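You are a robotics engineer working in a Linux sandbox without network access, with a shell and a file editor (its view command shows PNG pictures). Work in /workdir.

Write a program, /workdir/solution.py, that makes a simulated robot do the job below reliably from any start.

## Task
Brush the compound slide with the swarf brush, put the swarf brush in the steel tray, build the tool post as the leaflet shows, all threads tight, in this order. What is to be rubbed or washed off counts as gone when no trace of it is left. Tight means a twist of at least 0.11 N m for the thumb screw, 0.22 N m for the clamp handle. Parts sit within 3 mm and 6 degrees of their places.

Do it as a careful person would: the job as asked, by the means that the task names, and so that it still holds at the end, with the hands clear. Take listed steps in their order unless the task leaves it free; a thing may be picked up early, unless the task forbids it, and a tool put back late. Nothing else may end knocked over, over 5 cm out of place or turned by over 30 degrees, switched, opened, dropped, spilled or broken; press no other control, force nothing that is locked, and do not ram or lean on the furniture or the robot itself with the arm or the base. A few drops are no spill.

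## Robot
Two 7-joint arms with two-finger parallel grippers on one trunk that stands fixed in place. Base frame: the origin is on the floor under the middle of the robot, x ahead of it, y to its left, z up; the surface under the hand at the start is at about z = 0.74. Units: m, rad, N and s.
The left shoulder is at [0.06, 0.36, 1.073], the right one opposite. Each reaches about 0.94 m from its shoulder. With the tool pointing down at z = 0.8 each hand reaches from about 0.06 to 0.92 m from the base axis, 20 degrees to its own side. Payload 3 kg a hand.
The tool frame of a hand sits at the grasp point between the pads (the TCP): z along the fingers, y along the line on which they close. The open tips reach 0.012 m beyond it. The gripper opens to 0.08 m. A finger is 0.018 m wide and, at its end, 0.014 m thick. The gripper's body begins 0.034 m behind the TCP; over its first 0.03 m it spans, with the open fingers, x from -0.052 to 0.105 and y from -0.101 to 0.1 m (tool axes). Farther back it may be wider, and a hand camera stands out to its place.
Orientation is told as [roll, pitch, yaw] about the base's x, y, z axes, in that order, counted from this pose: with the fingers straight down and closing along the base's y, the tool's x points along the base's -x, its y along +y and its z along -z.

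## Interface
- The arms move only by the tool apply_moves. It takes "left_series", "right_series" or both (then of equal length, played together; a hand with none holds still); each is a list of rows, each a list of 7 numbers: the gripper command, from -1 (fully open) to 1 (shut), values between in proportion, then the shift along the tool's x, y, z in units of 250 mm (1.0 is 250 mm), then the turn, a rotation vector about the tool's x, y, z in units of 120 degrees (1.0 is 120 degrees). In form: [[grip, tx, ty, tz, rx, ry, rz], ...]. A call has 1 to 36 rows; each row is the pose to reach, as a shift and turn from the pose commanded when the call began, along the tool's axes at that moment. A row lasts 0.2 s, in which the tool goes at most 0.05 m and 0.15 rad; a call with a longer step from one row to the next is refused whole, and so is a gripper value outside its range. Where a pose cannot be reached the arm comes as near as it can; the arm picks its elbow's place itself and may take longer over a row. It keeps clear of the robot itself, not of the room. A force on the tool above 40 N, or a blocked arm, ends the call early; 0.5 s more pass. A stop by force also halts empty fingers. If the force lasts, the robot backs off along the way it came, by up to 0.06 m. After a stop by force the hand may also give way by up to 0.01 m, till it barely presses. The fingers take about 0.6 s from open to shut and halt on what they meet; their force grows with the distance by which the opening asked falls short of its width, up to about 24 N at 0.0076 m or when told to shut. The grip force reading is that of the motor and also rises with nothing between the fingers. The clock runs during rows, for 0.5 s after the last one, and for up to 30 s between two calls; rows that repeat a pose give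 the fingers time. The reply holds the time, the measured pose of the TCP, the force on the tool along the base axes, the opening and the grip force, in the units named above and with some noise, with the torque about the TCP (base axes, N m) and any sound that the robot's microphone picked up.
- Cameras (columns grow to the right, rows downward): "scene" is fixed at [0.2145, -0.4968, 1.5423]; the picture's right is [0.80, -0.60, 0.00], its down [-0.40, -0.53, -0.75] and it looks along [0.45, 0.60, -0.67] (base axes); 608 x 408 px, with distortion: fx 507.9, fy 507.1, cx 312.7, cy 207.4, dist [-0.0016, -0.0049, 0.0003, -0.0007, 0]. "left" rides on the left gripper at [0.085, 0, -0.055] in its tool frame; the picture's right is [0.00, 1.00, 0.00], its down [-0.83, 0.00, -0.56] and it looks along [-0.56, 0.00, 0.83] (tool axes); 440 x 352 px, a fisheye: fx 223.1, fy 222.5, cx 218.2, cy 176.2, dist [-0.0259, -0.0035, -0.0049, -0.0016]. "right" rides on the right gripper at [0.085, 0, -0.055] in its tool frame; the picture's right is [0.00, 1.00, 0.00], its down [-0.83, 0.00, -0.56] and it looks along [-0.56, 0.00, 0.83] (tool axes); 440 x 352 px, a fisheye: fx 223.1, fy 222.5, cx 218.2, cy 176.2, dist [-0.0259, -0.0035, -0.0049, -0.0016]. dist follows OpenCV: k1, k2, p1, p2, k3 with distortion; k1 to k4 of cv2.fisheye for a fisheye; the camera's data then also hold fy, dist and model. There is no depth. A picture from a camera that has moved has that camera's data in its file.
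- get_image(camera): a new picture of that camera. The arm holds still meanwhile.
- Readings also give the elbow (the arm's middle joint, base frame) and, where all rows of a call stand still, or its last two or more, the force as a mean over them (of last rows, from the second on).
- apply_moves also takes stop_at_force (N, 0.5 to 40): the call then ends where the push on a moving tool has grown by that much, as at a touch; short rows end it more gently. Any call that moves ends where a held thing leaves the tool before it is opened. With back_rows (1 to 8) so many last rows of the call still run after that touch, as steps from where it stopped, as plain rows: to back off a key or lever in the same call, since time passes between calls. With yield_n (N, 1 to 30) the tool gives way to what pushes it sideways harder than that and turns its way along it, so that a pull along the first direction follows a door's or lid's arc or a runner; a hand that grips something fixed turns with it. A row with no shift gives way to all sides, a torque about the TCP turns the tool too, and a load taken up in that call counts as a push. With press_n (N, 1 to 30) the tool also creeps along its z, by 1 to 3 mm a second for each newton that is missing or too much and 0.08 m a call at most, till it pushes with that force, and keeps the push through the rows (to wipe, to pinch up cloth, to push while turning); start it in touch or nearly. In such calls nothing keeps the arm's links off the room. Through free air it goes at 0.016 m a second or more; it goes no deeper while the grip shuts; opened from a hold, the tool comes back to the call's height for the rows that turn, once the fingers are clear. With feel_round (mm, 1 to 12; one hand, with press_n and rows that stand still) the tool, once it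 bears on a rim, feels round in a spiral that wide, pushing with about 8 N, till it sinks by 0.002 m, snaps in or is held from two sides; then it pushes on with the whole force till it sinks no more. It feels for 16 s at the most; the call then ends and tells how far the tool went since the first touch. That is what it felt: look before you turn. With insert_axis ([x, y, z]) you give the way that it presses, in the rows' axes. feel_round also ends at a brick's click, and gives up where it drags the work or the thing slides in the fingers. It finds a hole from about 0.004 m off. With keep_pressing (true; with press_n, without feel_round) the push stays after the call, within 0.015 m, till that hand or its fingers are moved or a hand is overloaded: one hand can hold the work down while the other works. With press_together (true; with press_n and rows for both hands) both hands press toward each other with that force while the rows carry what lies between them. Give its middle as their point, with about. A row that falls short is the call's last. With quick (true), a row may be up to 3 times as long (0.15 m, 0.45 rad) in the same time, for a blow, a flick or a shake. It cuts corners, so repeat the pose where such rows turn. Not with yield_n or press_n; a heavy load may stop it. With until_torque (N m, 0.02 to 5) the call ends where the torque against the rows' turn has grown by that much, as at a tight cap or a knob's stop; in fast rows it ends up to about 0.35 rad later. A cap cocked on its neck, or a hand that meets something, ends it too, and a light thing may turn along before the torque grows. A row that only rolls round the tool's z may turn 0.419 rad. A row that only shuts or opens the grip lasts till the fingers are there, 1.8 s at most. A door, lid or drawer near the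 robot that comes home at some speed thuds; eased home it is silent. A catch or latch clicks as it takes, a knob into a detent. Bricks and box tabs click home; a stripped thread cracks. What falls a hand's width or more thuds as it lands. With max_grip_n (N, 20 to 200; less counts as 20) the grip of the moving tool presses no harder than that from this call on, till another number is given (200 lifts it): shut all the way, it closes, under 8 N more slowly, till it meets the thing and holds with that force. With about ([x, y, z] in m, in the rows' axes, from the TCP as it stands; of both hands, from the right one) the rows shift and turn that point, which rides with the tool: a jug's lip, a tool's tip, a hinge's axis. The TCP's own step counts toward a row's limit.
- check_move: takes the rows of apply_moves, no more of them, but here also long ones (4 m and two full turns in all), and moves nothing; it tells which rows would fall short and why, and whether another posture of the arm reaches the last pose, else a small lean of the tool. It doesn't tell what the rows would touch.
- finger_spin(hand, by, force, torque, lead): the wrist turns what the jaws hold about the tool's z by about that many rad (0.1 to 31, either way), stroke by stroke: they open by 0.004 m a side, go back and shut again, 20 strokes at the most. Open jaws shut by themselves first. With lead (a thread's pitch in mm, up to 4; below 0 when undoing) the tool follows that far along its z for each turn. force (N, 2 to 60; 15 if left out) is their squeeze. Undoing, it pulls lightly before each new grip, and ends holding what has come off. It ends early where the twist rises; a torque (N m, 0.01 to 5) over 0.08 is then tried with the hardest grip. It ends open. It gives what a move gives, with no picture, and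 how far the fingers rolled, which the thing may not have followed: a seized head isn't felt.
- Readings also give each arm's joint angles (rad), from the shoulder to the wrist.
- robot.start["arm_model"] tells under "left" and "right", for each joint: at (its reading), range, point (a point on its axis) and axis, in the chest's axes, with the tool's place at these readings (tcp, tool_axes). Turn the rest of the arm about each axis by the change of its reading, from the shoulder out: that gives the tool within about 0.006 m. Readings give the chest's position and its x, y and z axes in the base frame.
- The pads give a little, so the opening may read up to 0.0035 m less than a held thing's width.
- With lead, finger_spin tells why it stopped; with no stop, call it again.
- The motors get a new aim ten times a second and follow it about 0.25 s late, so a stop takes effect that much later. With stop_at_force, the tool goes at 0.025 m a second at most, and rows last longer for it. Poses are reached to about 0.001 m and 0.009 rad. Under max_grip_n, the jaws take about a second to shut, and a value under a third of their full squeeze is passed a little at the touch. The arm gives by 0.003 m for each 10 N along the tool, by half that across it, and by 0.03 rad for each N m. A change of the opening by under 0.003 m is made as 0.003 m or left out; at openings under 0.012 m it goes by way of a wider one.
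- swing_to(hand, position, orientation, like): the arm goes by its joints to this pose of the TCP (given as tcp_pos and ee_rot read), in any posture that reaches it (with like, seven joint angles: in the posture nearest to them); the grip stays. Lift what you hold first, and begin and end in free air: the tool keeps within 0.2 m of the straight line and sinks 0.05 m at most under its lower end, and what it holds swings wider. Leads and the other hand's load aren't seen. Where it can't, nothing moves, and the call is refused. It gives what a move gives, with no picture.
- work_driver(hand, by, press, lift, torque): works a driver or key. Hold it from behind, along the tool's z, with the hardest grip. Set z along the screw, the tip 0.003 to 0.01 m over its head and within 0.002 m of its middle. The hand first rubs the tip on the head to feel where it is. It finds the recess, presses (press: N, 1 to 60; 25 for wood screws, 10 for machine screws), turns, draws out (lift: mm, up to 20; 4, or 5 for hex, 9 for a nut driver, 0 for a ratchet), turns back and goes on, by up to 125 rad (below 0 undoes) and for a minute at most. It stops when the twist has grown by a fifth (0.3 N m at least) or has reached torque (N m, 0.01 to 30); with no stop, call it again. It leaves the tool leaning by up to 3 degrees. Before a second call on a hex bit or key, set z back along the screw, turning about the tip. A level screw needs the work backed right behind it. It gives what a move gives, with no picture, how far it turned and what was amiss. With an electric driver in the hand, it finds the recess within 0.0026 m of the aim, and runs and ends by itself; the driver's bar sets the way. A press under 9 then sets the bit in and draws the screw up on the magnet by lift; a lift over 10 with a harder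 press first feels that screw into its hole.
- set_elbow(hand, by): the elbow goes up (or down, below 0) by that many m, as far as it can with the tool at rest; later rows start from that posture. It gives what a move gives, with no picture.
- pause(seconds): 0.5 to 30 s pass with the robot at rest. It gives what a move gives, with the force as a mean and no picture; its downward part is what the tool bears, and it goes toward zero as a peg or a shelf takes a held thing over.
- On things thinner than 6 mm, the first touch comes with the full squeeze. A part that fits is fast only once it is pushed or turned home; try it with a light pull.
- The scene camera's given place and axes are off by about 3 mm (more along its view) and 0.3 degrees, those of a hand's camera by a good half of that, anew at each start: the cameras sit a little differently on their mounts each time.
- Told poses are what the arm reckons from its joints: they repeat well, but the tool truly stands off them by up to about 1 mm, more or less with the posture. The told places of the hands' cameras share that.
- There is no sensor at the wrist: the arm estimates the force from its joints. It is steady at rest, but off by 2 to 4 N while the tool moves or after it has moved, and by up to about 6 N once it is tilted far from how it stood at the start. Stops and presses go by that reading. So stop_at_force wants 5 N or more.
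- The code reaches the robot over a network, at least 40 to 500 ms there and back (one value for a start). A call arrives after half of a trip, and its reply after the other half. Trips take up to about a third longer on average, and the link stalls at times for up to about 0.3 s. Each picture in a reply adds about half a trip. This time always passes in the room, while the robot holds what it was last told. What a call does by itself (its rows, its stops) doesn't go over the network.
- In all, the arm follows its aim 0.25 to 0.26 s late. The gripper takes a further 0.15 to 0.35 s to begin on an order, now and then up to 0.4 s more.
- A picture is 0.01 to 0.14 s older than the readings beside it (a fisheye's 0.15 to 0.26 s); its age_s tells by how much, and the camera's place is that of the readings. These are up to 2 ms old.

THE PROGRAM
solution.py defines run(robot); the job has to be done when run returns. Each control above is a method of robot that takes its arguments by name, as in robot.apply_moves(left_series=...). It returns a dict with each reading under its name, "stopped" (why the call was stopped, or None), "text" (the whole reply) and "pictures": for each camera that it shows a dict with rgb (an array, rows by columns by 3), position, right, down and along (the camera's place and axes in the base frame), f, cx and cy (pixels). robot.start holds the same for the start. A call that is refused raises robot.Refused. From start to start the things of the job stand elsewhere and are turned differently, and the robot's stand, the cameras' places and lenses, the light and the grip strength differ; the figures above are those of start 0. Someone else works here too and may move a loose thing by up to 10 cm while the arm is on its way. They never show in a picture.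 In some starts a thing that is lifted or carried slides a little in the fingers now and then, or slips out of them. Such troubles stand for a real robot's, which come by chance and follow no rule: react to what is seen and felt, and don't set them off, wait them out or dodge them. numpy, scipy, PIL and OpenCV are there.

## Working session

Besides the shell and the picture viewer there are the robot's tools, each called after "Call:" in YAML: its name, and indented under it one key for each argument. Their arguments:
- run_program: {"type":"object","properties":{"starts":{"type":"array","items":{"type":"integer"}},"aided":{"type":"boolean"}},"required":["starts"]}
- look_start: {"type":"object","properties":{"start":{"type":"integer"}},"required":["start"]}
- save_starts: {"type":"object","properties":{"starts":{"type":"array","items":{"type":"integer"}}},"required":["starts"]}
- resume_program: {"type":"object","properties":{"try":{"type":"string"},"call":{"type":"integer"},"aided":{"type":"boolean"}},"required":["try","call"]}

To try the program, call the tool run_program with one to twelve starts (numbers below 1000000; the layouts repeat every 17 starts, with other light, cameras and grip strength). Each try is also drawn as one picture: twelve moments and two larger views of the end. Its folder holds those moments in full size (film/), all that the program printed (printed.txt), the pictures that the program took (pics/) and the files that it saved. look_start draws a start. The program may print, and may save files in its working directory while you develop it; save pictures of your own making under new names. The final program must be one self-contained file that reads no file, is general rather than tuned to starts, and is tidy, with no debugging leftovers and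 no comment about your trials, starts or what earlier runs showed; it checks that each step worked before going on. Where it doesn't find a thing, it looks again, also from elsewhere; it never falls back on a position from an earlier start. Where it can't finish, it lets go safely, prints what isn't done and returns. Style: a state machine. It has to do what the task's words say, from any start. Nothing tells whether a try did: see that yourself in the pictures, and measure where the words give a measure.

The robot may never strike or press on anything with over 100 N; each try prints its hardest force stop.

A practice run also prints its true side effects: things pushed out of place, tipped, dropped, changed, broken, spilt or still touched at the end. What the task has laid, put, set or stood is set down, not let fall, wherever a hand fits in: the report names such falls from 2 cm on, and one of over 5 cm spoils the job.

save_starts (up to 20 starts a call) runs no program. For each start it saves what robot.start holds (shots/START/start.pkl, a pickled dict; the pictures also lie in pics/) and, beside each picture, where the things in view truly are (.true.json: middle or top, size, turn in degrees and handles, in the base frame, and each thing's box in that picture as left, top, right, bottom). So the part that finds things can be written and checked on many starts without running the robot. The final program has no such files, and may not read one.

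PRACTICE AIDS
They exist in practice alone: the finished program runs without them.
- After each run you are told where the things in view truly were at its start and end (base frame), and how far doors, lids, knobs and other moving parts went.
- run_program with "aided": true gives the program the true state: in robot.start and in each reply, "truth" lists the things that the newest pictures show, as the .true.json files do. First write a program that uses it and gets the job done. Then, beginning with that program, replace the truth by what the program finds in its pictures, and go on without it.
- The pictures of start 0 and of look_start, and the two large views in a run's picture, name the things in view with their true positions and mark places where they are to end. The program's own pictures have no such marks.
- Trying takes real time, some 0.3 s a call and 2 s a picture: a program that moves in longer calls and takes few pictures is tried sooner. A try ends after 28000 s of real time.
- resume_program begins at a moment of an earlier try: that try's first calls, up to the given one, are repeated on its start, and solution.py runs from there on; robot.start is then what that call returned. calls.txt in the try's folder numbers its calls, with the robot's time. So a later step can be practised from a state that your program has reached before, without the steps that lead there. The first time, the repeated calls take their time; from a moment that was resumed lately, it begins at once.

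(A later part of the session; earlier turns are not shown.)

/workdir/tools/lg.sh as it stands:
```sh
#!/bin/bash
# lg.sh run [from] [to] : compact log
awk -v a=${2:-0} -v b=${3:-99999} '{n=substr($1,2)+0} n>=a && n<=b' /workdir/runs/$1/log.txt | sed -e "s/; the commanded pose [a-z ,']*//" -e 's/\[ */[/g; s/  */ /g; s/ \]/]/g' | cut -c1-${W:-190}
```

```bash
cd /workdir; for s in 65 74 43 44; do echo == $s; grep "REL\|lever\|turned \|SETBACK" runs/036_start$s/log.txt | grep -v "fit past" | cut -c1-140; done
```

```text
== 65
[358 822s] REL 0 screw_in past 19.0 carrier -92.0
[444 1038s] REL 1 screw_in past 21.0 carrier -97.0
[473 1092s] SETBACK the thumb screw does not keep still in the fingers
[577 1311s] REL 2 screw_in past 18.0 carrier -97.0
[664 1491s] REL 3 screw_in past 19.0 carrier -97.0
[680 1532s] REL 0 tighten past 28.0 carrier -93.0
[696 1572s] REL 1 tighten past 27.0 carrier -90.0
[712 1612s] REL 2 tighten past 27.0 carrier -89.0
[724 1646s] SETBACK a move was refused: row 2 steps farther than a row can; nothing moved
[783 1814s] REL 3 tighten past 33.0 carrier -94.0
[926 2131s] turned 181.12 past -1183.88
[938 2158s] turned 181.45 past -1002.42
[950 2185s] turned 178.01 past -824.41
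[962 2213s] turned 181.05 past -643.36
[974 2240s] turned 177.44 past -465.92
[986 2267s] turned 179.56 past -286.36
[998 2294s] turned 180.57 past -105.79
[1009 2319s] turned 132.54 past 26.74
[1009 2319s] REL 6 run_down past 26.0 carrier -90.0
[1017 2340s] lever True 7.25 twist 0.26 [-2.7  0.7  0.5] [ 1.2 -0.8  0.7]
[1020 2344s] lever True 13.92 twist 0.37 [-4.6  0.5  0.6] [-0.1 -2.9 -0.3]
[1024 2349s] turned 10.37 past 37.11
[1024 2349s] REL 6 clamp past 38.0 carrier -90.0
== 74
[244 553s] SETBACK the thumb screw is no longer where it was
[356 789s] REL 0 screw_in past 23.0 carrier 122.0
[514 1129s] REL 1 screw_in past 29.0 carrier 118.0
[536 1170s] SETBACK the tool turret is no longer where it was
[673 1505s] REL 2 screw_in past 27.0 carrier 118.0
[686 1529s] SETBACK the left arm was held up: stopped in row 6 (left hand): the held thing left the tool; the commanded pose is now the meas
[794 1821s] REL 3 screw_in past 27.0 carrier 118.0
[810 1862s] REL 0 tighten past 34.0 carrier 119.0
[826 1900s] REL 1 tighten past 34.0 carrier 120.0
[842 1946s] REL 2 tighten past 33.0 carrier 119.0
[858 1996s] REL 3 tighten past 37.0 carrier 119.0
[962 2213s] SETBACK the thrust washer does not find its way in
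[1106 2518s] SETBACK the thrust washer does not find its way in
[1167 2643s] SETBACK the thrust washer is not between the fingers as meant
[1266 2846s] SETBACK the left arm was held up: stopped in row 7 (left hand): the held thing left the tool; the commanded pose is now the mea
[1320 2960s] SETBACK the left arm was held up: stopped in row 7 (left hand): the held thing left the tool; the commanded pose is now the mea
[1397 3169s] SETBACK the left arm was held up: stopped in row 2 (left hand): the held thing left the tool; the commanded pose is now the mea
[1435 3241s] SETBACK no way is found to take the clamp handle
[1468 3334s] SETBACK no clamp handle is found
[1501 3415s] SETBACK no way is found to take the clamp handle
[1536 3512s] SETBACK no way is found to take the clamp handle
[1571 3609s] SETBACK no way is found to take the clamp handle
[1604 3702s] SETBACK no way is found to take the clamp handle
[1639 3799s] SETBACK no way is found to take the clamp handle
== 43
[319 813s] REL 0 screw_in past 23.0 carrier -92.0
[418 1100s] REL 1 screw_in past 20.0 carrier -97.0
[510 1366s] REL 2 screw_in past 24.0 carrier -96.0
[574 1516s] REL 3 screw_in past 19.0 carrier -97.0
[591 1563s] REL 0 tighten past 16.0 carrier -94.0
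[615 1663s] REL 1 tighten past 32.0 carrier -93.0
[631 1714s] REL 2 tighten past 28.0 carrier -93.0
[647 1756s] REL 3 tighten past 26.0 carrier -93.0
[691 1856s] SETBACK the thrust washer does not go down to its place
[811 2147s] turned 149.97 past -1155.03
[823 2180s] turned 149.41 past -1005.62
[834 2209s] turned 59.75 past -945.87
[844 2235s] turned 148.81 past -797.06
[856 2268s] turned 148.74 past -648.32
[870 2305s] turned 173.53 past -474.79
[882 2336s] turned 176.21 past -298.59
[894 2366s] turned 182.68 past -115.91
[905 2394s] turned 137.88 past 21.98
[905 2394s] REL 6 run_down past 20.0 carrier -90.0
[913 2416s] lever True 6.79 twist 0.09 [-0.4 -0.3  0.2] [-0.2 -1.8  0.7]
[916 2421s] lever True 13.66 twist 0.26 [-0.7  0.4 -0.1] [-0.1 -3.5 -0.8]
[919 2427s] lever True 20.9 twist 0.29 [-0.3  0.9  1.1] [ 0.8 -3.2  0.1]
[922 2432s] lever False 25.29 twist 0.01 [ 1.  -3.3  0.1] [ 0.  -3.7  0.8]
[926 2437s] turned 20.22 past 42.2
[926 2437s] REL 6 clamp past 41.0 carrier -90.0
== 44
[211 482s] SETBACK the thumb screw is no longer where it was
[331 750s] REL 0 screw_in past 24.0 carrier -3.0
[436 980s] REL 1 screw_in past 24.0 carrier -7.0
[536 1248s] REL 2 screw_in past 26.0 carrier -7.0
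[613 1421s] REL 3 screw_in past 23.0 carrier -7.0
[629 1473s] REL 0 tighten past 36.0 carrier -5.0
[645 1514s] REL 1 tighten past 37.0 carrier 3.0
[661 1556s] REL 2 tighten past 37.0 carrier 4.0
[677 1597s] REL 3 tighten past 36.0 carrier 3.0
[768 1793s] turned 181.32 past -1198.68
[780 1821s] turned 180.15 past -1018.53
[792 1850s] turned 179.95 past -838.58
[804 1877s] turned 180.89 past -657.69
[816 1905s] turned 179.99 past -477.71
[828 1933s] turned 180.31 past -297.39
[840 1962s] turned 180.61 past -116.78
[851 1987s] turned 140.35 past 23.57
[851 1987s] REL 6 run_down past 24.0 carrier -90.0
[859 2008s] lever True 6.97 twist 0.18 [-2.4  3.4  0.9] [-0.8  1.3  1.6]
[862 2013s] lever True 13.87 twist 0.27 [-1.5  4.9  3.1] [1.2 1.9 1.5]
[865 2018s] lever True 20.52 twist 0.47 [-2.4  7.6  2.2] [0.7 1.6 1.2]
[869 2023s] turned 15.93 past 39.5
[869 2023s] REL 6 clamp past 40.0 carrier -90.0
```

```bash
cd /workdir; W=170 tools/lg.sh 036_start43 574 616; sed -n 580,592p runs/036_start43/calls.txt | cut -c1-260; W=170 tools/lg.sh 036_start43 660 692
```

```text
[574 1516s] confirm tool turret 0.64 0.14 [0. -0.47 0. -0. -0. -0.68]
[574 1516s] truth tool turret err [0.8 0.6 -0.] tilt 0/0 yaw 83/-97.0 z 0.802 
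[574 1516s] seat thumb screw 0.7 0.47 [-0.05 0.13 0.74 -0.06 -0.23 0.]
[574 1516s] truth thumb screw err [0.7 0.3 0.4] tilt 0/0 yaw 83/-123.0 z 0.825 
[574 1516s] REL 3 screw_in past 19.0 carrier -97.0
[574 1516s] ==== TIGHTEN thumb screw real 2709s
[574 1516s] plan stroke left 2.01 tilt 0.05 run 90 opening 27.2 [-0. 0. 3.] 180.0
[579 1531s] reached [0.56 -0.43 0.3]
[580 1534s] grip thumb screw 17.2 [-0.1 -1.5 0.1]
[581 1538s] grip thumb screw 17.2 [-0.9 -3.5 -1.8]
[582 1542s] grip thumb screw 17.2 [-1.9 -3.6 0.7]
[583 1545s] grip thumb screw 17.2 [-1.3 -2.6 -0.6]
[584 1549s] grip thumb screw 17.2 [-2.5 -2.7 -1.5]
[585 1553s] grip thumb screw 17.2 [-0.9 -2. 1.]
[586 1556s] grip thumb screw 17.2 [0.9 -0.3 0.3]
[587 1557s] !! stopped in row 3 (left hand): the torque grew by the amount asked3 (left hand): the torque grew by the amount asked; the commanded pose is now the measured
[587 1557s] stroke 0.11 90 14.49 torque [0. 0.12 -0.06] force [-1.3 -2.3 0.3] STOP
[591 1563s] confirm tool turret 0.64 0.19 [-0.39 0.48 -0. 0. -0. 3.09]
[591 1563s] truth tool turret err [0.4 1.1 -0.] tilt 0/0 yaw 86/-94.0 z 0.802 
[591 1563s] REL 0 tighten past 16.0 carrier -94.0
[591 1563s] ==== TIGHTEN thumb screw real 2807s
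[591 1563s] plan stroke left 2.51 tilt 20.05 run 90 opening 27.2 [-1.03 0. 2.82] 180.0
[595 1572s] reached [-0.12 0.38 -0.19]
[596 1576s] grip thumb screw 17.0 [-1.1 -2. -0.4]
[597 1582s] grip thumb screw 17.2 [-2.7 -4.2 2.9]
[598 1589s] grip thumb screw 17.2 [-2.2 -1.9 1.2]
[599 1595s] grip thumb screw 17.2 [-5.9 -4.6 1.2]
[600 1601s] grip thumb screw 17.2 [-6.8 -2.6 1.4]
[601 1608s] grip thumb screw 17.2 [-0.7 -3.8 1.2]
[602 1613s] grip thumb screw 17.2 [0.8 -3.5 -0.5]
[603 1616s] !! stopped in row 6 (left hand): the torque grew by the amount asked6 (left hand): the torque grew by the amount asked; the commanded pose is now the measured
[603 1616s] stroke 0.11 90 37.68 torque [0.16 0.04 -0.09] force [0.5 -2.9 -0.2] STOP
[604 1621s] grip thumb screw 17.2 [-3.5 -2.6 0.2]
[605 1627s] grip thumb screw 17.2 [-0.4 -3.5 1.3]
[606 1633s] grip thumb screw 17.2 [-2.3 -2. 1.]
[607 1639s] grip thumb screw 17.2 [-0.8 -3.1 0.2]
[608 1645s] grip thumb screw 17.2 [-3. -4.1 3.5]
[609 1651s] grip thumb screw 17.2 [-1.2 -4.9 1.9]
[610 1656s] grip thumb screw 17.2 [0.9 -1.1 -0.6]
[611 1657s] !! stopped in row 2 (left hand): the torque grew by the amount asked2 (left hand): the torque grew by the amount asked; the commanded pose is now the measured
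[611 1657s] stroke 0.11 90 0.65 torque [0.23 -0.03 -0.03] force [2.5 -1.8 -0.2] STOP
[615 1663s] confirm tool turret 0.63 0.12 [-1.38 -0.15 0. -0. -0. 1.73]
[615 1663s] truth tool turret err [0.1 1. -0.] tilt 0/0 yaw 88/-93.0 z 0.802 
[615 1663s] REL 1 tighten past 32.0 carrier -93.0
[615 1663s] ==== TIGHTEN thumb screw real 3068s
[615 1663s] plan stroke left 2.61 tilt 12.02 run 60 opening 31.1 [0.62 0. 2.93] 180.0
580 1533.9 s apply_moves
581 1537.8 s apply_moves
582 1541.8 s apply_moves
583 1545.4 s apply_moves
584 1549.0 s apply_moves
585 1552.7 s apply_moves
586 1555.9 s apply_moves
587 1557.1 s apply_moves
588 1558.7 s apply_moves
589 1560.5 s apply_moves
590 1562.7 s apply_moves
591 1563.2 s get_image
592 1565.1 s apply_moves
[662 1789s] ==== ALIGN tool turret real 3308s
[669 1801s] seat tool turret 0.71 0.3 [1. -0.19 0.35 -0.17 -0.21 -0.2]
[669 1801s] truth tool turret err [0.7 0.5 0.3] tilt 0/0 yaw 90/-90.0 z 0.802 
[669 1801s] ==== FIT thrust washer real 3319s
[669 1801s] pick thrust washer right cost 4.58 at pick 0.01 flaw 2.23 arrival 2.34 tilt 4.98 grasp [0.78 0. 8.97] [-0.09 0. -1.] 26.0 39.1
[677 1820s] confirm thrust washer 0.86 0.69 [0.37 -0.6 0. -0.01 0.02 -0.]
[677 1820s] truth thrust washer err [-0.2 -0.3 -0.2] tilt 0/0 yaw -133/-90.0 z 0.764 
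[677 1820s] pick thrust washer right cost 4.59 at pick 0.01 flaw 2.23 arrival 2.34 tilt 5.0 grasp [0.78 0. 8.97] [-0.09 0. -1.] 26.0 39.1
[681 1828s] reached [0. 0.06 -0.17]
[682 1830s] grip thrust washer 25.0 for 26.0 [-0.1 -0.3 -0.2]
[683 1832s] drop goal 2.63 [769.7 35.63 827.98] tilt 5.01 run 0 lift 0
[685 1838s] hold thrust washer points 51 kept 0.45 slid 0.47 [0.02 0.07 -1.19] opening 25.0
[685 1838s] truth thrust washer err [-0.1 -0.3 0.2] tilt 0/0 yaw -180/59.0 z 0.87 
[685 1838s] confirm compound slide 0.65 0.48 [-0.14 -1.41 0. -0.01 -0. 0.63]
[685 1838s] truth compound slide err [-0.5 0.2 0.3] tilt 0/0 yaw 91/-90.0 z 0.803 
[687 1845s] sank stopped in row 16 [1.16 -0.75 17.84] [2.5 -2.4 -1.1] 25.0
[688 1849s] pushed [0.86 -0.55 14.14] [4.9 -5. 5.7]
[689 1850s] sank stopped in row 2 ( [0.76 -0.55 14.24] [5.8 -3.5 0.2] 25.0
[690 1854s] pushed [1.16 -0.55 8.94] [8.2 -3.7 4.3]
[691 1856s] sank stopped in row 7 ( [0.06 -0.55 5.84] [1.1 -2.3 1.5] 25.0
[691 1856s] SETBACK the thrust washer does not go down to its place
[691 1856s] ==== RECOVER thrust washer real 3406s
```

```bash
cd /workdir; W=190 tools/lg.sh 036_start74 872 1170 | grep -v "peck\|confirm\|truth [^t]\|truth t[^h]\|truth thu" | head -70
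```

```text
[873 2023s] ==== ALIGN tool turret real 3561s
[880 2035s] seat tool turret 0.65 0.16 [-0.61 -0.18 -1.15 -0.13 0.49 -0.98]
[880 2035s] ==== FIT thrust washer real 3570s
[880 2035s] pick thrust washer left cost 4.29 at pick 0.02 flaw 2.23 arrival 2.03 tilt 5.0 grasp [-0.78 0. 8.97] [0.09 0. -1.] 26.0 39.1
[887 2046s] truth thrust washer err [-1.8 0.3 -0.2] tilt 0/0 yaw -61/-90.0 z 0.764 
[887 2046s] pick thrust washer left cost 4.27 at pick 0.01 flaw 2.23 arrival 2.03 tilt 5.0 grasp [-0.78 0. 8.97] [0.09 0. -1.] 26.0 39.1
[891 2054s] reached [0.18 0.56 -0.14]
[892 2055s] grip thrust washer 24.7 for 26.0 [-0.1 -1.4 1.2]
[893 2057s] drop goal 2.2 [834.06 131.11 827.96] tilt 4.99 run 0 lift 0
[895 2062s] hold thrust washer points 51 kept 0.34 slid 0.33 [-0.03 0.16 -0.61] opening 24.7
[895 2062s] truth thrust washer err [-0.9 1.6 -0.] tilt 0/0 yaw -55/-145.0 z 0.869 
[897 2068s] sank stopped in row 15 [0.13 -0.07 23.82] [-1. -0.3 2.3] 24.7
[897 2068s] drop goal 1.98 [833.54 132.47 827.96] tilt 4.98 run 0 lift 0
[899 2070s] hold thrust washer points 51 kept 0.11 slid 0.25 [0.6 0.55 4.69] opening 24.7
[899 2070s] truth thrust washer err [-0.2 2.4 0.3] tilt 0/13 yaw -56/-145.0 z 0.869 
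[901 2077s] sank stopped in row 14 [0.18 0.06 23.7] [-0.7 -0.2 1.4] 24.7
[903 2080s] sank stopped in row 4 ( [0.14 0.31 21.5] [-1. 1.1 1.3] 24.7
[962 2213s] SETBACK the thrust washer does not find its way in
[962 2213s] ==== RECOVER thrust washer real 4074s
[963 2214s] lag [0.45 -0.89 2.9 0. -0.01 -0.01]
[964 2215s] drop goal 0.02 [659.6 -141.86 763.82] tilt 5.0 run 0 lift 0
[966 2221s] hold thrust washer points 51 kept -0.26 slid 0.51 [-0.86 -1.55 29.14] SLID opening 24.8
[966 2221s] truth thrust washer err [0.1 4. 2.2] tilt 29/27 yaw -75/-162.0 z 0.78 
[966 2221s] drop goal 1.96 [659.6 -141.86 763.82] tilt 34.1 run 0 lift 0
[968 2224s] hold thrust washer points 51 kept -0.28 slid 0.31 [-0.64 -1.32 29.4] SLID opening 24.8
[968 2224s] truth thrust washer err [-3. 4.2 -0.1] tilt 0/2 yaw -45/-133.0 z 0.785 
[970 2229s] sank stopped in row 9 ( [-0.4 -0.3 4.4] [1.1 -1.5 2.4] 24.8
[972 2232s] ==== SURVEY thrust washer real 4111s
[999 2286s] elbow [0.11 0.96 0.71 1.13 -0.81 1.07 -2.27] [0.53 0.83 0. 1.17 -0.17 0.92 -2.52]
[1000 2288s] swung [0.52 0.83 0.03 1.18 -0.19 0.92 -2.51] 0.94
[1004 2294s] truth thrust washer err [-1.2 2.1 -3.3] tilt 23/41 yaw -44/-137.0 z 0.765 
[1004 2294s] found 15 missing []
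[1004 2294s] ==== FIT thrust washer real 4162s
[1004 2294s] pick thrust washer right cost 10.23 at pick 0.21 flaw 2.4 arrival inf tilt 3.58 grasp [3.08 0. 8.46] [-0.34 0. -0.94] 26.0 39.1
[1011 2308s] truth thrust washer err [-0.5 0.4 -0.9] tilt 37/41 yaw -43/-137.0 z 0.765 
[1011 2308s] pick thrust washer right cost 10.43 at pick 0.48 flaw 2.4 arrival inf tilt 17.28 grasp [3.08 0. 8.46] [-0.34 0. -0.94] 26.0 39.1
[1015 2316s] reached [0.28 -0.38 0.31]
[1016 2317s] grip thrust washer 24.6 for 26.0 [-1.1 -0.7 0.8]
[1017 2319s] drop stop 7.46 [659.6 -141.86 763.82] tilt 19.93 run 0 lift 0
[1019 2323s] hold thrust washer points 51 kept 0.5 slid 0.53 [0.43 -0.33 -2.65] opening 24.6
[1019 2323s] truth thrust washer err [0.5 -0. -0.7] tilt 0/5 yaw 180/-71.0 z 0.784 
[1021 2329s] sank stopped in row 17 [0.21 -0.05 0.37] [-1.6 0.7 2.5] 24.6
[1023 2332s] pick thrust washer left cost 4.73 at pick 0.01 flaw 3.16 arrival 1.55 tilt 4.98 grasp [-0.92 0. 10.46] [0.09 0. -1.] 26.0 39.1
[1032 2352s] truth thrust washer err [-0. 0.8 -0.2] tilt 0/0 yaw 180/-71.0 z 0.764 
[1032 2352s] pick thrust washer left cost 4.74 at pick 0.01 flaw 3.16 arrival 1.55 tilt 5.0 grasp [-0.92 0. 10.46] [0.09 0. -1.] 26.0 39.1
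[1036 2360s] reached [-0.33 0.23 -0.29]
[1037 2362s] grip thrust washer 24.7 for 26.0 [0. -0.5 0.5]
[1038 2363s] drop goal 1.67 [832.97 131.45 827.96] tilt 4.98 run 0 lift 0
[1040 2369s] hold thrust washer points 51 kept 0.4 slid 0.41 [-0.09 0.59 -0.39] opening 24.7
[1040 2369s] truth thrust washer err [-0. 1.3 -0.7] tilt 0/0 yaw -56/-82.0 z 0.869 
[1042 2375s] sank stopped in row 15 [0.3 0.05 24.78] [-0.5 -0.2 1.8] 24.7
[1042 2375s] drop goal 1.55 [833.1 132.29 827.95] tilt 4.99 run 0 lift 0
[1044 2377s] hold thrust washer points 51 kept 0.24 slid 0.39 [-0.25 0.53 2.33] opening 24.7
[1044 2377s] truth thrust washer err [0.4 1.1 -0.1] tilt 0/3 yaw -56/-82.0 z 0.868 
[1046 2384s] sank stopped in row 17 [0. -0.08 22.16] [0.1 0.6 -0.5] 24.7
[1106 2518s] SETBACK the thrust washer does not find its way in
[1106 2518s] ==== RECOVER thrust washer real 4685s
[1107 2519s] lag [0.34 -0.34 4.7 0. -0.01 0.01]
[1108 2521s] lag [0. 0.1 -2.64 -0. 0. -0.]
[1108 2521s] drop goal 0.02 [659.6 -141.86 763.82] tilt 5.03 run 0 lift 0
[1110 2526s] hold thrust washer points 51 kept 0.11 slid 0.47 [-5.65 2.9 -0.55] SLID opening 24.7
[1110 2526s] truth thrust washer err [1.3 -4.9 -3.4] tilt 0/3 yaw -75/-98.0 z 0.779 
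[1110 2526s] drop goal 0.02 [659.6 -141.86 763.82] tilt 4.44 run 0 lift 0
[1112 2529s] hold thrust washer points 51 kept 0.33 slid 0.53 [-5.29 3.32 -0.65] SLID opening 24.7
[1112 2529s] truth thrust washer err [3.1 -3.5 -4.] tilt 0/3 yaw -60/-83.0 z 0.782 
[1114 2535s] sank stopped in row 17 [0.84 -0.43 1.28] [-0.6 -0.3 1.2] 24.7
[1116 2538s] ==== SURVEY thrust washer real 4723s
[1131 2566s] elbow [-0.57 0.59 0.69 1.77 -0.58 0.7 -2.74] [0.04 0.47 -0. 1.8 -0.02 0.61 -3.09]
[1132 2568s] swung [0.01 0.47 0.03 1.8 -0.04 0.61 -3.07] 0.65
[1136 2578s] elbow [0.31 -0.46 -0.55 2.31 -0.25 1.25 -0.11] [-0.33 -0.39 -0. 2.32 -0. 1.22 -0.32]
```

```bash
cd /workdir; W=130 tools/lg.sh 036_start74 895 912 | grep -v "truth thr"; echo; W=130 tools/lg.sh 036_start74 1040 1056; W=150 tools/lg.sh 036_start74 1150 1235 | grep -v "elbow\|swung\|confirm [^t]\|confirm t[^h]\|truth [^tc]\|truth t[^h]\|truth thu\|truth cl"
```

```text
[895 2062s] hold thrust washer points 51 kept 0.34 slid 0.33 [-0.03 0.16 -0.61] opening 24.7
[895 2062s] confirm compound slide 0.61 0.38 [-0.52 1.37 -0. 0.01 -0. -0.29]
[895 2062s] truth compound slide err [0.9 0.7 0.2] tilt 0/0 yaw 34/-146.0 z 0.803 
[897 2068s] sank stopped in row 15 [0.13 -0.07 23.82] [-1. -0.3 2.3] 24.7
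[897 2068s] drop goal 1.98 [833.54 132.47 827.96] tilt 4.98 run 0 lift 0
[899 2070s] hold thrust washer points 51 kept 0.11 slid 0.25 [0.6 0.55 4.69] opening 24.7
[899 2070s] confirm compound slide 0.6 0.38 [-0.01 -0.34 -0. 0.01 -0. -0.01]
[899 2070s] truth compound slide err [0.9 0.4 0.2] tilt 0/0 yaw 34/-146.0 z 0.803 
[901 2077s] sank stopped in row 14 [0.18 0.06 23.7] [-0.7 -0.2 1.4] 24.7
[902 2079s] peck [0.04 0.41 -2.5] [1.2 1.2 0.] None
[903 2080s] sank stopped in row 4 ( [0.14 0.31 21.5] [-1. 1.1 1.3] 24.7
[904 2082s] peck [0.25 -0.09 2.1] [0.3 2. 6.9] None
[905 2085s] peck [0.84 -0.16 2.1] [4.4 1. 7.6] None
[906 2087s] peck [-0.41 -0.98 1.6] [-2. 1.6 7.9] None
[907 2089s] peck [0.5 0.19 1.6] [0.2 2.6 7.4] None
[908 2091s] peck [-0.46 -0.73 1.5] [-1.2 1.1 8.] None
[909 2094s] peck [0.39 0.69 -1.1] [3.8 -0.4 4.9] None
[910 2096s] peck [-1.06 -0.24 -1.5] [-1.4 -0.5 3.7] None
[911 2098s] peck [0.55 0.74 1.6] [-0.7 1.5 5.9] None
[912 2100s] peck [-0.7 -0.68 1.6] [-3.6 0.1 6.8] None

[1040 2369s] hold thrust washer points 51 kept 0.4 slid 0.41 [-0.09 0.59 -0.39] opening 24.7
[1040 2369s] truth thrust washer err [-0. 1.3 -0.7] tilt 0/0 yaw -56/-82.0 z 0.869 
[1040 2369s] confirm compound slide 0.64 0.39 [0.13 0.85 -0. 0. -0. 0.15]
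[1040 2369s] truth compound slide err [0.5 0.5 0.2] tilt 0/0 yaw 34/-145.0 z 0.803 
[1042 2375s] sank stopped in row 15 [0.3 0.05 24.78] [-0.5 -0.2 1.8] 24.7
[1042 2375s] drop goal 1.55 [833.1 132.29 827.95] tilt 4.99 run 0 lift 0
[1044 2377s] hold thrust washer points 51 kept 0.24 slid 0.39 [-0.25 0.53 2.33] opening 24.7
[1044 2377s] truth thrust washer err [0.4 1.1 -0.1] tilt 0/3 yaw -56/-82.0 z 0.868 
[1044 2377s] confirm compound slide 0.61 0.39 [0.04 0.2 -0. 0.01 -0. 0.2]
[1044 2377s] truth compound slide err [0.7 0.5 0.2] tilt 0/0 yaw 35/-145.0 z 0.803 
[1046 2384s] sank stopped in row 17 [0. -0.08 22.16] [0.1 0.6 -0.5] 24.7
[1047 2386s] peck [0.16 -0.62 0.] [3. -1.4 2.8] None
[1048 2388s] peck [0.25 0.07 0.3] [-0.6 0.7 4.6] None
[1049 2390s] peck [0.66 0.22 -1.] [1.1 1.5 2.5] None
[1050 2392s] peck [-0.29 -0.82 -0.1] [-1.8 -0.9 4.5] None
[1051 2394s] peck [0.9 0.27 0.] [2.2 0.7 5.] None
[1052 2397s] peck [-0.34 -0.77 0.2] [0.2 -0.6 4.4] None
[1053 2399s] peck [1.31 -1.03 0.] [4. -1. 2.] None
[1054 2401s] peck [0.06 -1.66 -0.6] [0.1 -4.3 0.8] None
[1055 2403s] peck [0.46 0.72 0.2] [2.1 0.2 4.] None
[1056 2406s] peck [-0.1 -0.32 0.6] [-0.8 -1.2 4.1] None
[1152 2606s] truth compound slide err [0.3 -0.4 0.2] tilt 0/0 yaw 34/-145.0 z 0.803 
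[1152 2606s] confirm thrust washer 0.67 0.52 [-1.03 3.7 -3.95 -4.92 -13.9 0.47]
[1152 2606s] truth thrust washer err [1.6 -0.2 -5.1] tilt 15/41 yaw -60/-89.0 z 0.765 
[1152 2606s] found 15 missing []
[1152 2606s] ==== FIT thrust washer real 4780s
[1152 2606s] pick thrust washer left cost 5.46 at pick 0.84 flaw 2.83 arrival 1.55 tilt 9.71 grasp [-0.92 0. 10.46] [0.09 0. -1.] 26.0 35.2
[1162 2632s] confirm thrust washer 0.54 0.17 [-0.33 -0.85 -3.16 5.02 13.8 -1.11]
[1162 2632s] truth thrust washer err [1.2 -1. -8.3] tilt 0/41 yaw -61/-89.0 z 0.765 
[1162 2632s] pick thrust washer left cost 12.39 at pick 1.59 flaw 3.16 arrival inf tilt 0.0 grasp [-0. 0. 10.5] [0. 0. -1.] 26.0 39.1
[1166 2641s] reached [-0.24 -0.05 0.23]
[1167 2643s] grip thrust washer 17.4 for 26.0 [-3.7 -2.2 1.4]
[1167 2643s] SETBACK the thrust washer is not between the fingers as meant
[1167 2643s] ==== RECOVER thrust washer real 4808s
[1170 2647s] ==== SURVEY thrust washer real 4817s
[1201 2709s] truth compound slide err [0.6 -0. 0.2] tilt 0/0 yaw 34/-145.0 z 0.803 
[1201 2709s] confirm thrust washer 0.4 -0.49 [1.6 0.88 0. 0. 0. -0.56]
[1201 2709s] truth thrust washer err [26.8 -14.1 -0.3] tilt 0/180 yaw -61/102.0 z 0.757 
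[1201 2709s] found 15 missing []
[1201 2709s] ==== FIT thrust washer real 4869s
[1201 2709s] pick thrust washer right cost 12.64 at pick 1.5 flaw 3.41 arrival inf tilt 0.0 grasp [-0. 0. 10.5] [0. 0. -1.] 26.0 39.1
[1208 2724s] confirm thrust washer 0.78 0.74 [0.06 -0.22 -0. -0. -0. -0.]
[1208 2724s] truth thrust washer err [-0.2 0.1 -0.3] tilt 0/180 yaw 28/102.0 z 0.757 
[1208 2724s] pick thrust washer right cost 12.64 at pick 1.5 flaw 3.41 arrival inf tilt 0.0 grasp [-0. 0. 10.5] [0. 0. -1.] 26.0 39.1
[1212 2732s] reached [0.16 0.07 0.25]
[1213 2734s] grip thrust washer 24.6 for 26.0 [-1.5 1.8 2.6]
[1214 2735s] drop stop 7.74 [659.6 -141.86 763.82] tilt 0.08 run 0 lift 0
[1216 2738s] hold thrust washer points 51 kept 0.57 slid 0.59 [-0.49 -0. -0.] opening 24.6
[1216 2738s] truth thrust washer err [-1.1 0.1 -0.2] tilt 0/180 yaw 135/74.0 z 0.779 
[1218 2744s] sank stopped in row 17 [-0.12 -0.12 -0.19] [-0.1 1.2 1.6] 24.6
[1220 2747s] pick thrust washer left cost 4.85 at pick 0.04 flaw 2.47 arrival 2.16 tilt 4.92 grasp [0.78 0. 8.97] [-0.09 0. -1.] 26.0 39.1
[1228 2766s] confirm thrust washer 0.65 0.69 [1.3 -0.87 -0. 0.02 -0.07 0.]
[1228 2766s] truth thrust washer err [0.9 -0.7 -0.2] tilt 0/180 yaw 135/74.0 z 0.764 
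[1228 2766s] pick thrust washer left cost 4.7 at pick 0.05 flaw 2.47 arrival 2.16 tilt 5.0 grasp [0.78 0. 8.97] [-0.09 0. -1.] 26.0 39.1
[1232 2774s] reached [0.07 -0.33 -0.24]
[1233 2776s] grip thrust washer 24.7 for 26.0 [-0.6 -0.1 2.4]
[1234 2778s] drop goal 2.42 [833.11 131.75 827.92] tilt 5.06 run 0 lift 0
```

```bash
cd /workdir; for r in runs/03[1-6]_*; do echo -n "$(basename $r): "; awk '/==== /{on=/FIT thrust washer/} on&&/ sank | pushed |SETBACK/{print}' $r/log.txt | sed -E 's/^\[[0-9]+ [0-9]+s\] //; s/stopped in row +[0-9]+ ?\(? ?//; s/\[ *([-0-9.]+) +([-0-9.]+) +([-0-9.]+) *\].*/\3/; s/sank//' | tr -s ' \n' ' '; awk '/==== /{on=/FIT thrust washer/} on&&/ peck /{n++} END{print "pecks",n}' $r/log.txt; done
```

```text
031_start34:  -1.96 pecks 
031_start35:  7.64 pushed 2.34 free -1.16 pecks 
031_start36:  14.85 pushed 7.25 0.45 pecks 
031_start38: SETBACK the left arm was held up: left hand): the held thing left the tool; the commanded pose is now the measured one free -2.2 pecks 
032_start40:  1.11 pecks 
032_start41:  26.09 26.33 -1.97 pecks 8
032_start42:  24.67 24.58 -2.02 pecks 1
032_start45:  14.96 pushed 7.46 -1.24 pecks 
032_start46:  -1.77 pecks 
032_start47:  -0.96 pecks 
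032_start48:  14.87 pushed 6.37 -1.63 pecks 
032_start49:  -0.47 pecks 
033_start37: pecks 
033_start39: pecks 
033_start57: pecks 
033_start65: pecks 
034_start37:  free -2.41 pecks 
034_start39:  24.41 24.11 -2.69 pecks 1
034_start57: pecks 
034_start65:  -2.57 pecks 
035_start65: pecks 
036_start43:  17.84 pushed 14.14 14.24 pushed 8.94 5.84 SETBACK the thrust washer does not go down to its place 12.4 pushed 6.81 free -1.7 pecks 
036_start44:  -1.72 pecks 
036_start65:  free -2.45 pecks 
036_start74:  23.82 23.7 21.5 SETBACK the thrust washer does not find its way in 0.37 24.78 22.16 SETBACK the thrust washer does not find its way in SETBACK the thrust washer is not between the fingers as meant -0.19 25.29 24.71 15.21 pushed 7.71 free -2.09 pecks 123
```

```bash
cd /workdir; W=170 tools/lg.sh 036_start74 1246 1470 | grep "SETBACK\|====\|pick \|drop \|grip\|hold \|truth clamp\|reached\|found" | grep -v "RECOVER\|SURVEY"
```

```text
[1249 2813s] hold thrust washer points 36 kept 0.24 slid 0.36 [-0.34 -0.07 2.84] opening 24.6
[1253 2819s] ==== FIT spacing collar real 5034s
[1253 2819s] pick spacing collar left cost 6.45 at pick 2.26 flaw 1.07 arrival 2.94 tilt 60.0 grasp [-3.75 0. 10.] [0.5 0. -0.87] 24.0 37.1
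[1260 2834s] pick spacing collar left cost 6.28 at pick 2.27 flaw 1.07 arrival 2.94 tilt 60.0 grasp [-3.75 0. 10.] [0.5 0. -0.87] 24.0 37.1
[1264 2843s] reached [0.47 0.08 -0.12]
[1265 2844s] grip spacing collar 22.9 for 24.0 [1.6 0.2 1.]
[1266 2846s] SETBACK the left arm was held up: stopped in row 7 (left hand): the held thing left the tool
[1301 2914s] truth clamp handle err [0.1 0.7 0.] tilt 10/10 yaw 2/2.0 z 0.778 
[1301 2914s] found 15 missing []
[1301 2914s] ==== FIT spacing collar real 5113s
[1301 2914s] pick spacing collar left cost 2.92 at pick 0.77 flaw 0.99 arrival 1.07 tilt 29.21 grasp [-1.14 0. 8.88] [0.21 0. -0.98] 24.0 33.2
[1313 2946s] pick spacing collar left cost 2.86 at pick 0.78 flaw 0.99 arrival 1.07 tilt 29.48 grasp [-1.14 0. 8.88] [0.21 0. -0.98] 24.0 33.2
[1317 2954s] reached [0.12 -0.22 0.21]
[1318 2955s] grip spacing collar 22.7 for 24.0 [1.2 -1. 0.]
[1319 2957s] drop goal 1.13 [833.13 131.53 833.9] tilt 11.95 run 0 lift 0
[1320 2960s] SETBACK the left arm was held up: stopped in row 7 (left hand): the held thing left the tool
[1352 3021s] truth clamp handle err [0.2 0.7 0.1] tilt 10/10 yaw 2/2.0 z 0.778 
[1352 3021s] found 15 missing []
[1352 3021s] ==== FIT spacing collar real 5201s
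[1352 3021s] pick spacing collar left cost 10.87 at pick 5.56 flaw 2.36 arrival 2.95 tilt 60.04 grasp [-3.75 0. 10.] [0.5 0. -0.87] 24.0 44.6
[1362 3074s] pick spacing collar left cost 11.09 at pick 5.77 flaw 2.36 arrival 2.95 tilt 60.04 grasp [-3.75 0. 10.] [0.5 0. -0.87] 24.0 40.7
[1366 3088s] reached [-0.09 -0.39 -0.24]
[1367 3089s] grip spacing collar 22.7 for 24.0 [2.7 0.5 -0.4]
[1368 3091s] drop goal 5.42 [833.01 131.27 833.88] tilt 29.95 run 0 lift 2
[1370 3097s] hold spacing collar points 53 kept 0.04 slid 0.22 [0.62 0.72 -1.03] opening 22.7
[1373 3105s] hold spacing collar points 41 kept -0.04 slid 0.31 [0.65 1.15 1.87] opening 22.7
[1379 3114s] ==== FIT clamp handle real 5322s
[1379 3114s] pick clamp handle left cost 4.42 at pick 1.79 flaw 0.47 arrival 2.04 tilt 28.05 grasp [-5.92 4.14 13.83] [0.49 -0.35 -0.8] 28.0 41.1
[1386 3148s] truth clamp handle err [0.2 1.3 0.1] tilt 10/10 yaw 2/2.0 z 0.778 
[1386 3148s] pick clamp handle left cost 4.17 at pick 1.65 flaw 0.47 arrival 2.04 tilt 29.0 grasp [-5.92 4.14 13.83] [0.49 -0.35 -0.8] 28.0 41.1
[1390 3156s] reached [-0.4 -0.44 -0.16]
[1391 3157s] grip clamp handle 25.7 for 28.0 [1.1 -1.1 2.5]
[1392 3159s] drop goal 2.21 [833.07 132.68 866.28] tilt 37.05 run 120 lift 0
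[1394 3164s] hold clamp handle points 60 kept 0.16 slid 0.2 [0.63 -0.71 1.21] opening 25.7
[1394 3164s] truth clamp handle err [-0.4 0.5 1.4] tilt 0/4 yaw 64/64.0 z 0.891 
[1396 3168s] drop goal 2.11 [832.49 131.99 866.28] tilt 37.06 run 120 lift 0
[1397 3169s] SETBACK the left arm was held up: stopped in row 2 (left hand): the held thing left the tool
[1435 3241s] truth clamp handle err [-52. 5.1 163.9] tilt 2/133 yaw 64/104.0 z 0.765 
[1435 3241s] found 15 missing []
[1435 3241s] ==== FIT clamp handle real 5457s
[1435 3241s] SETBACK no way is found to take the clamp handle
[1468 3334s] truth clamp handle err [-10.5 -4.1 -3.3] tilt 95/133 yaw 129/104.0 z 0.765 
[1468 3334s] found 14 missing ['clamp handle']
[1468 3334s] ==== FIT clamp handle real 5603s
[1468 3334s] SETBACK no clamp handle is found
```

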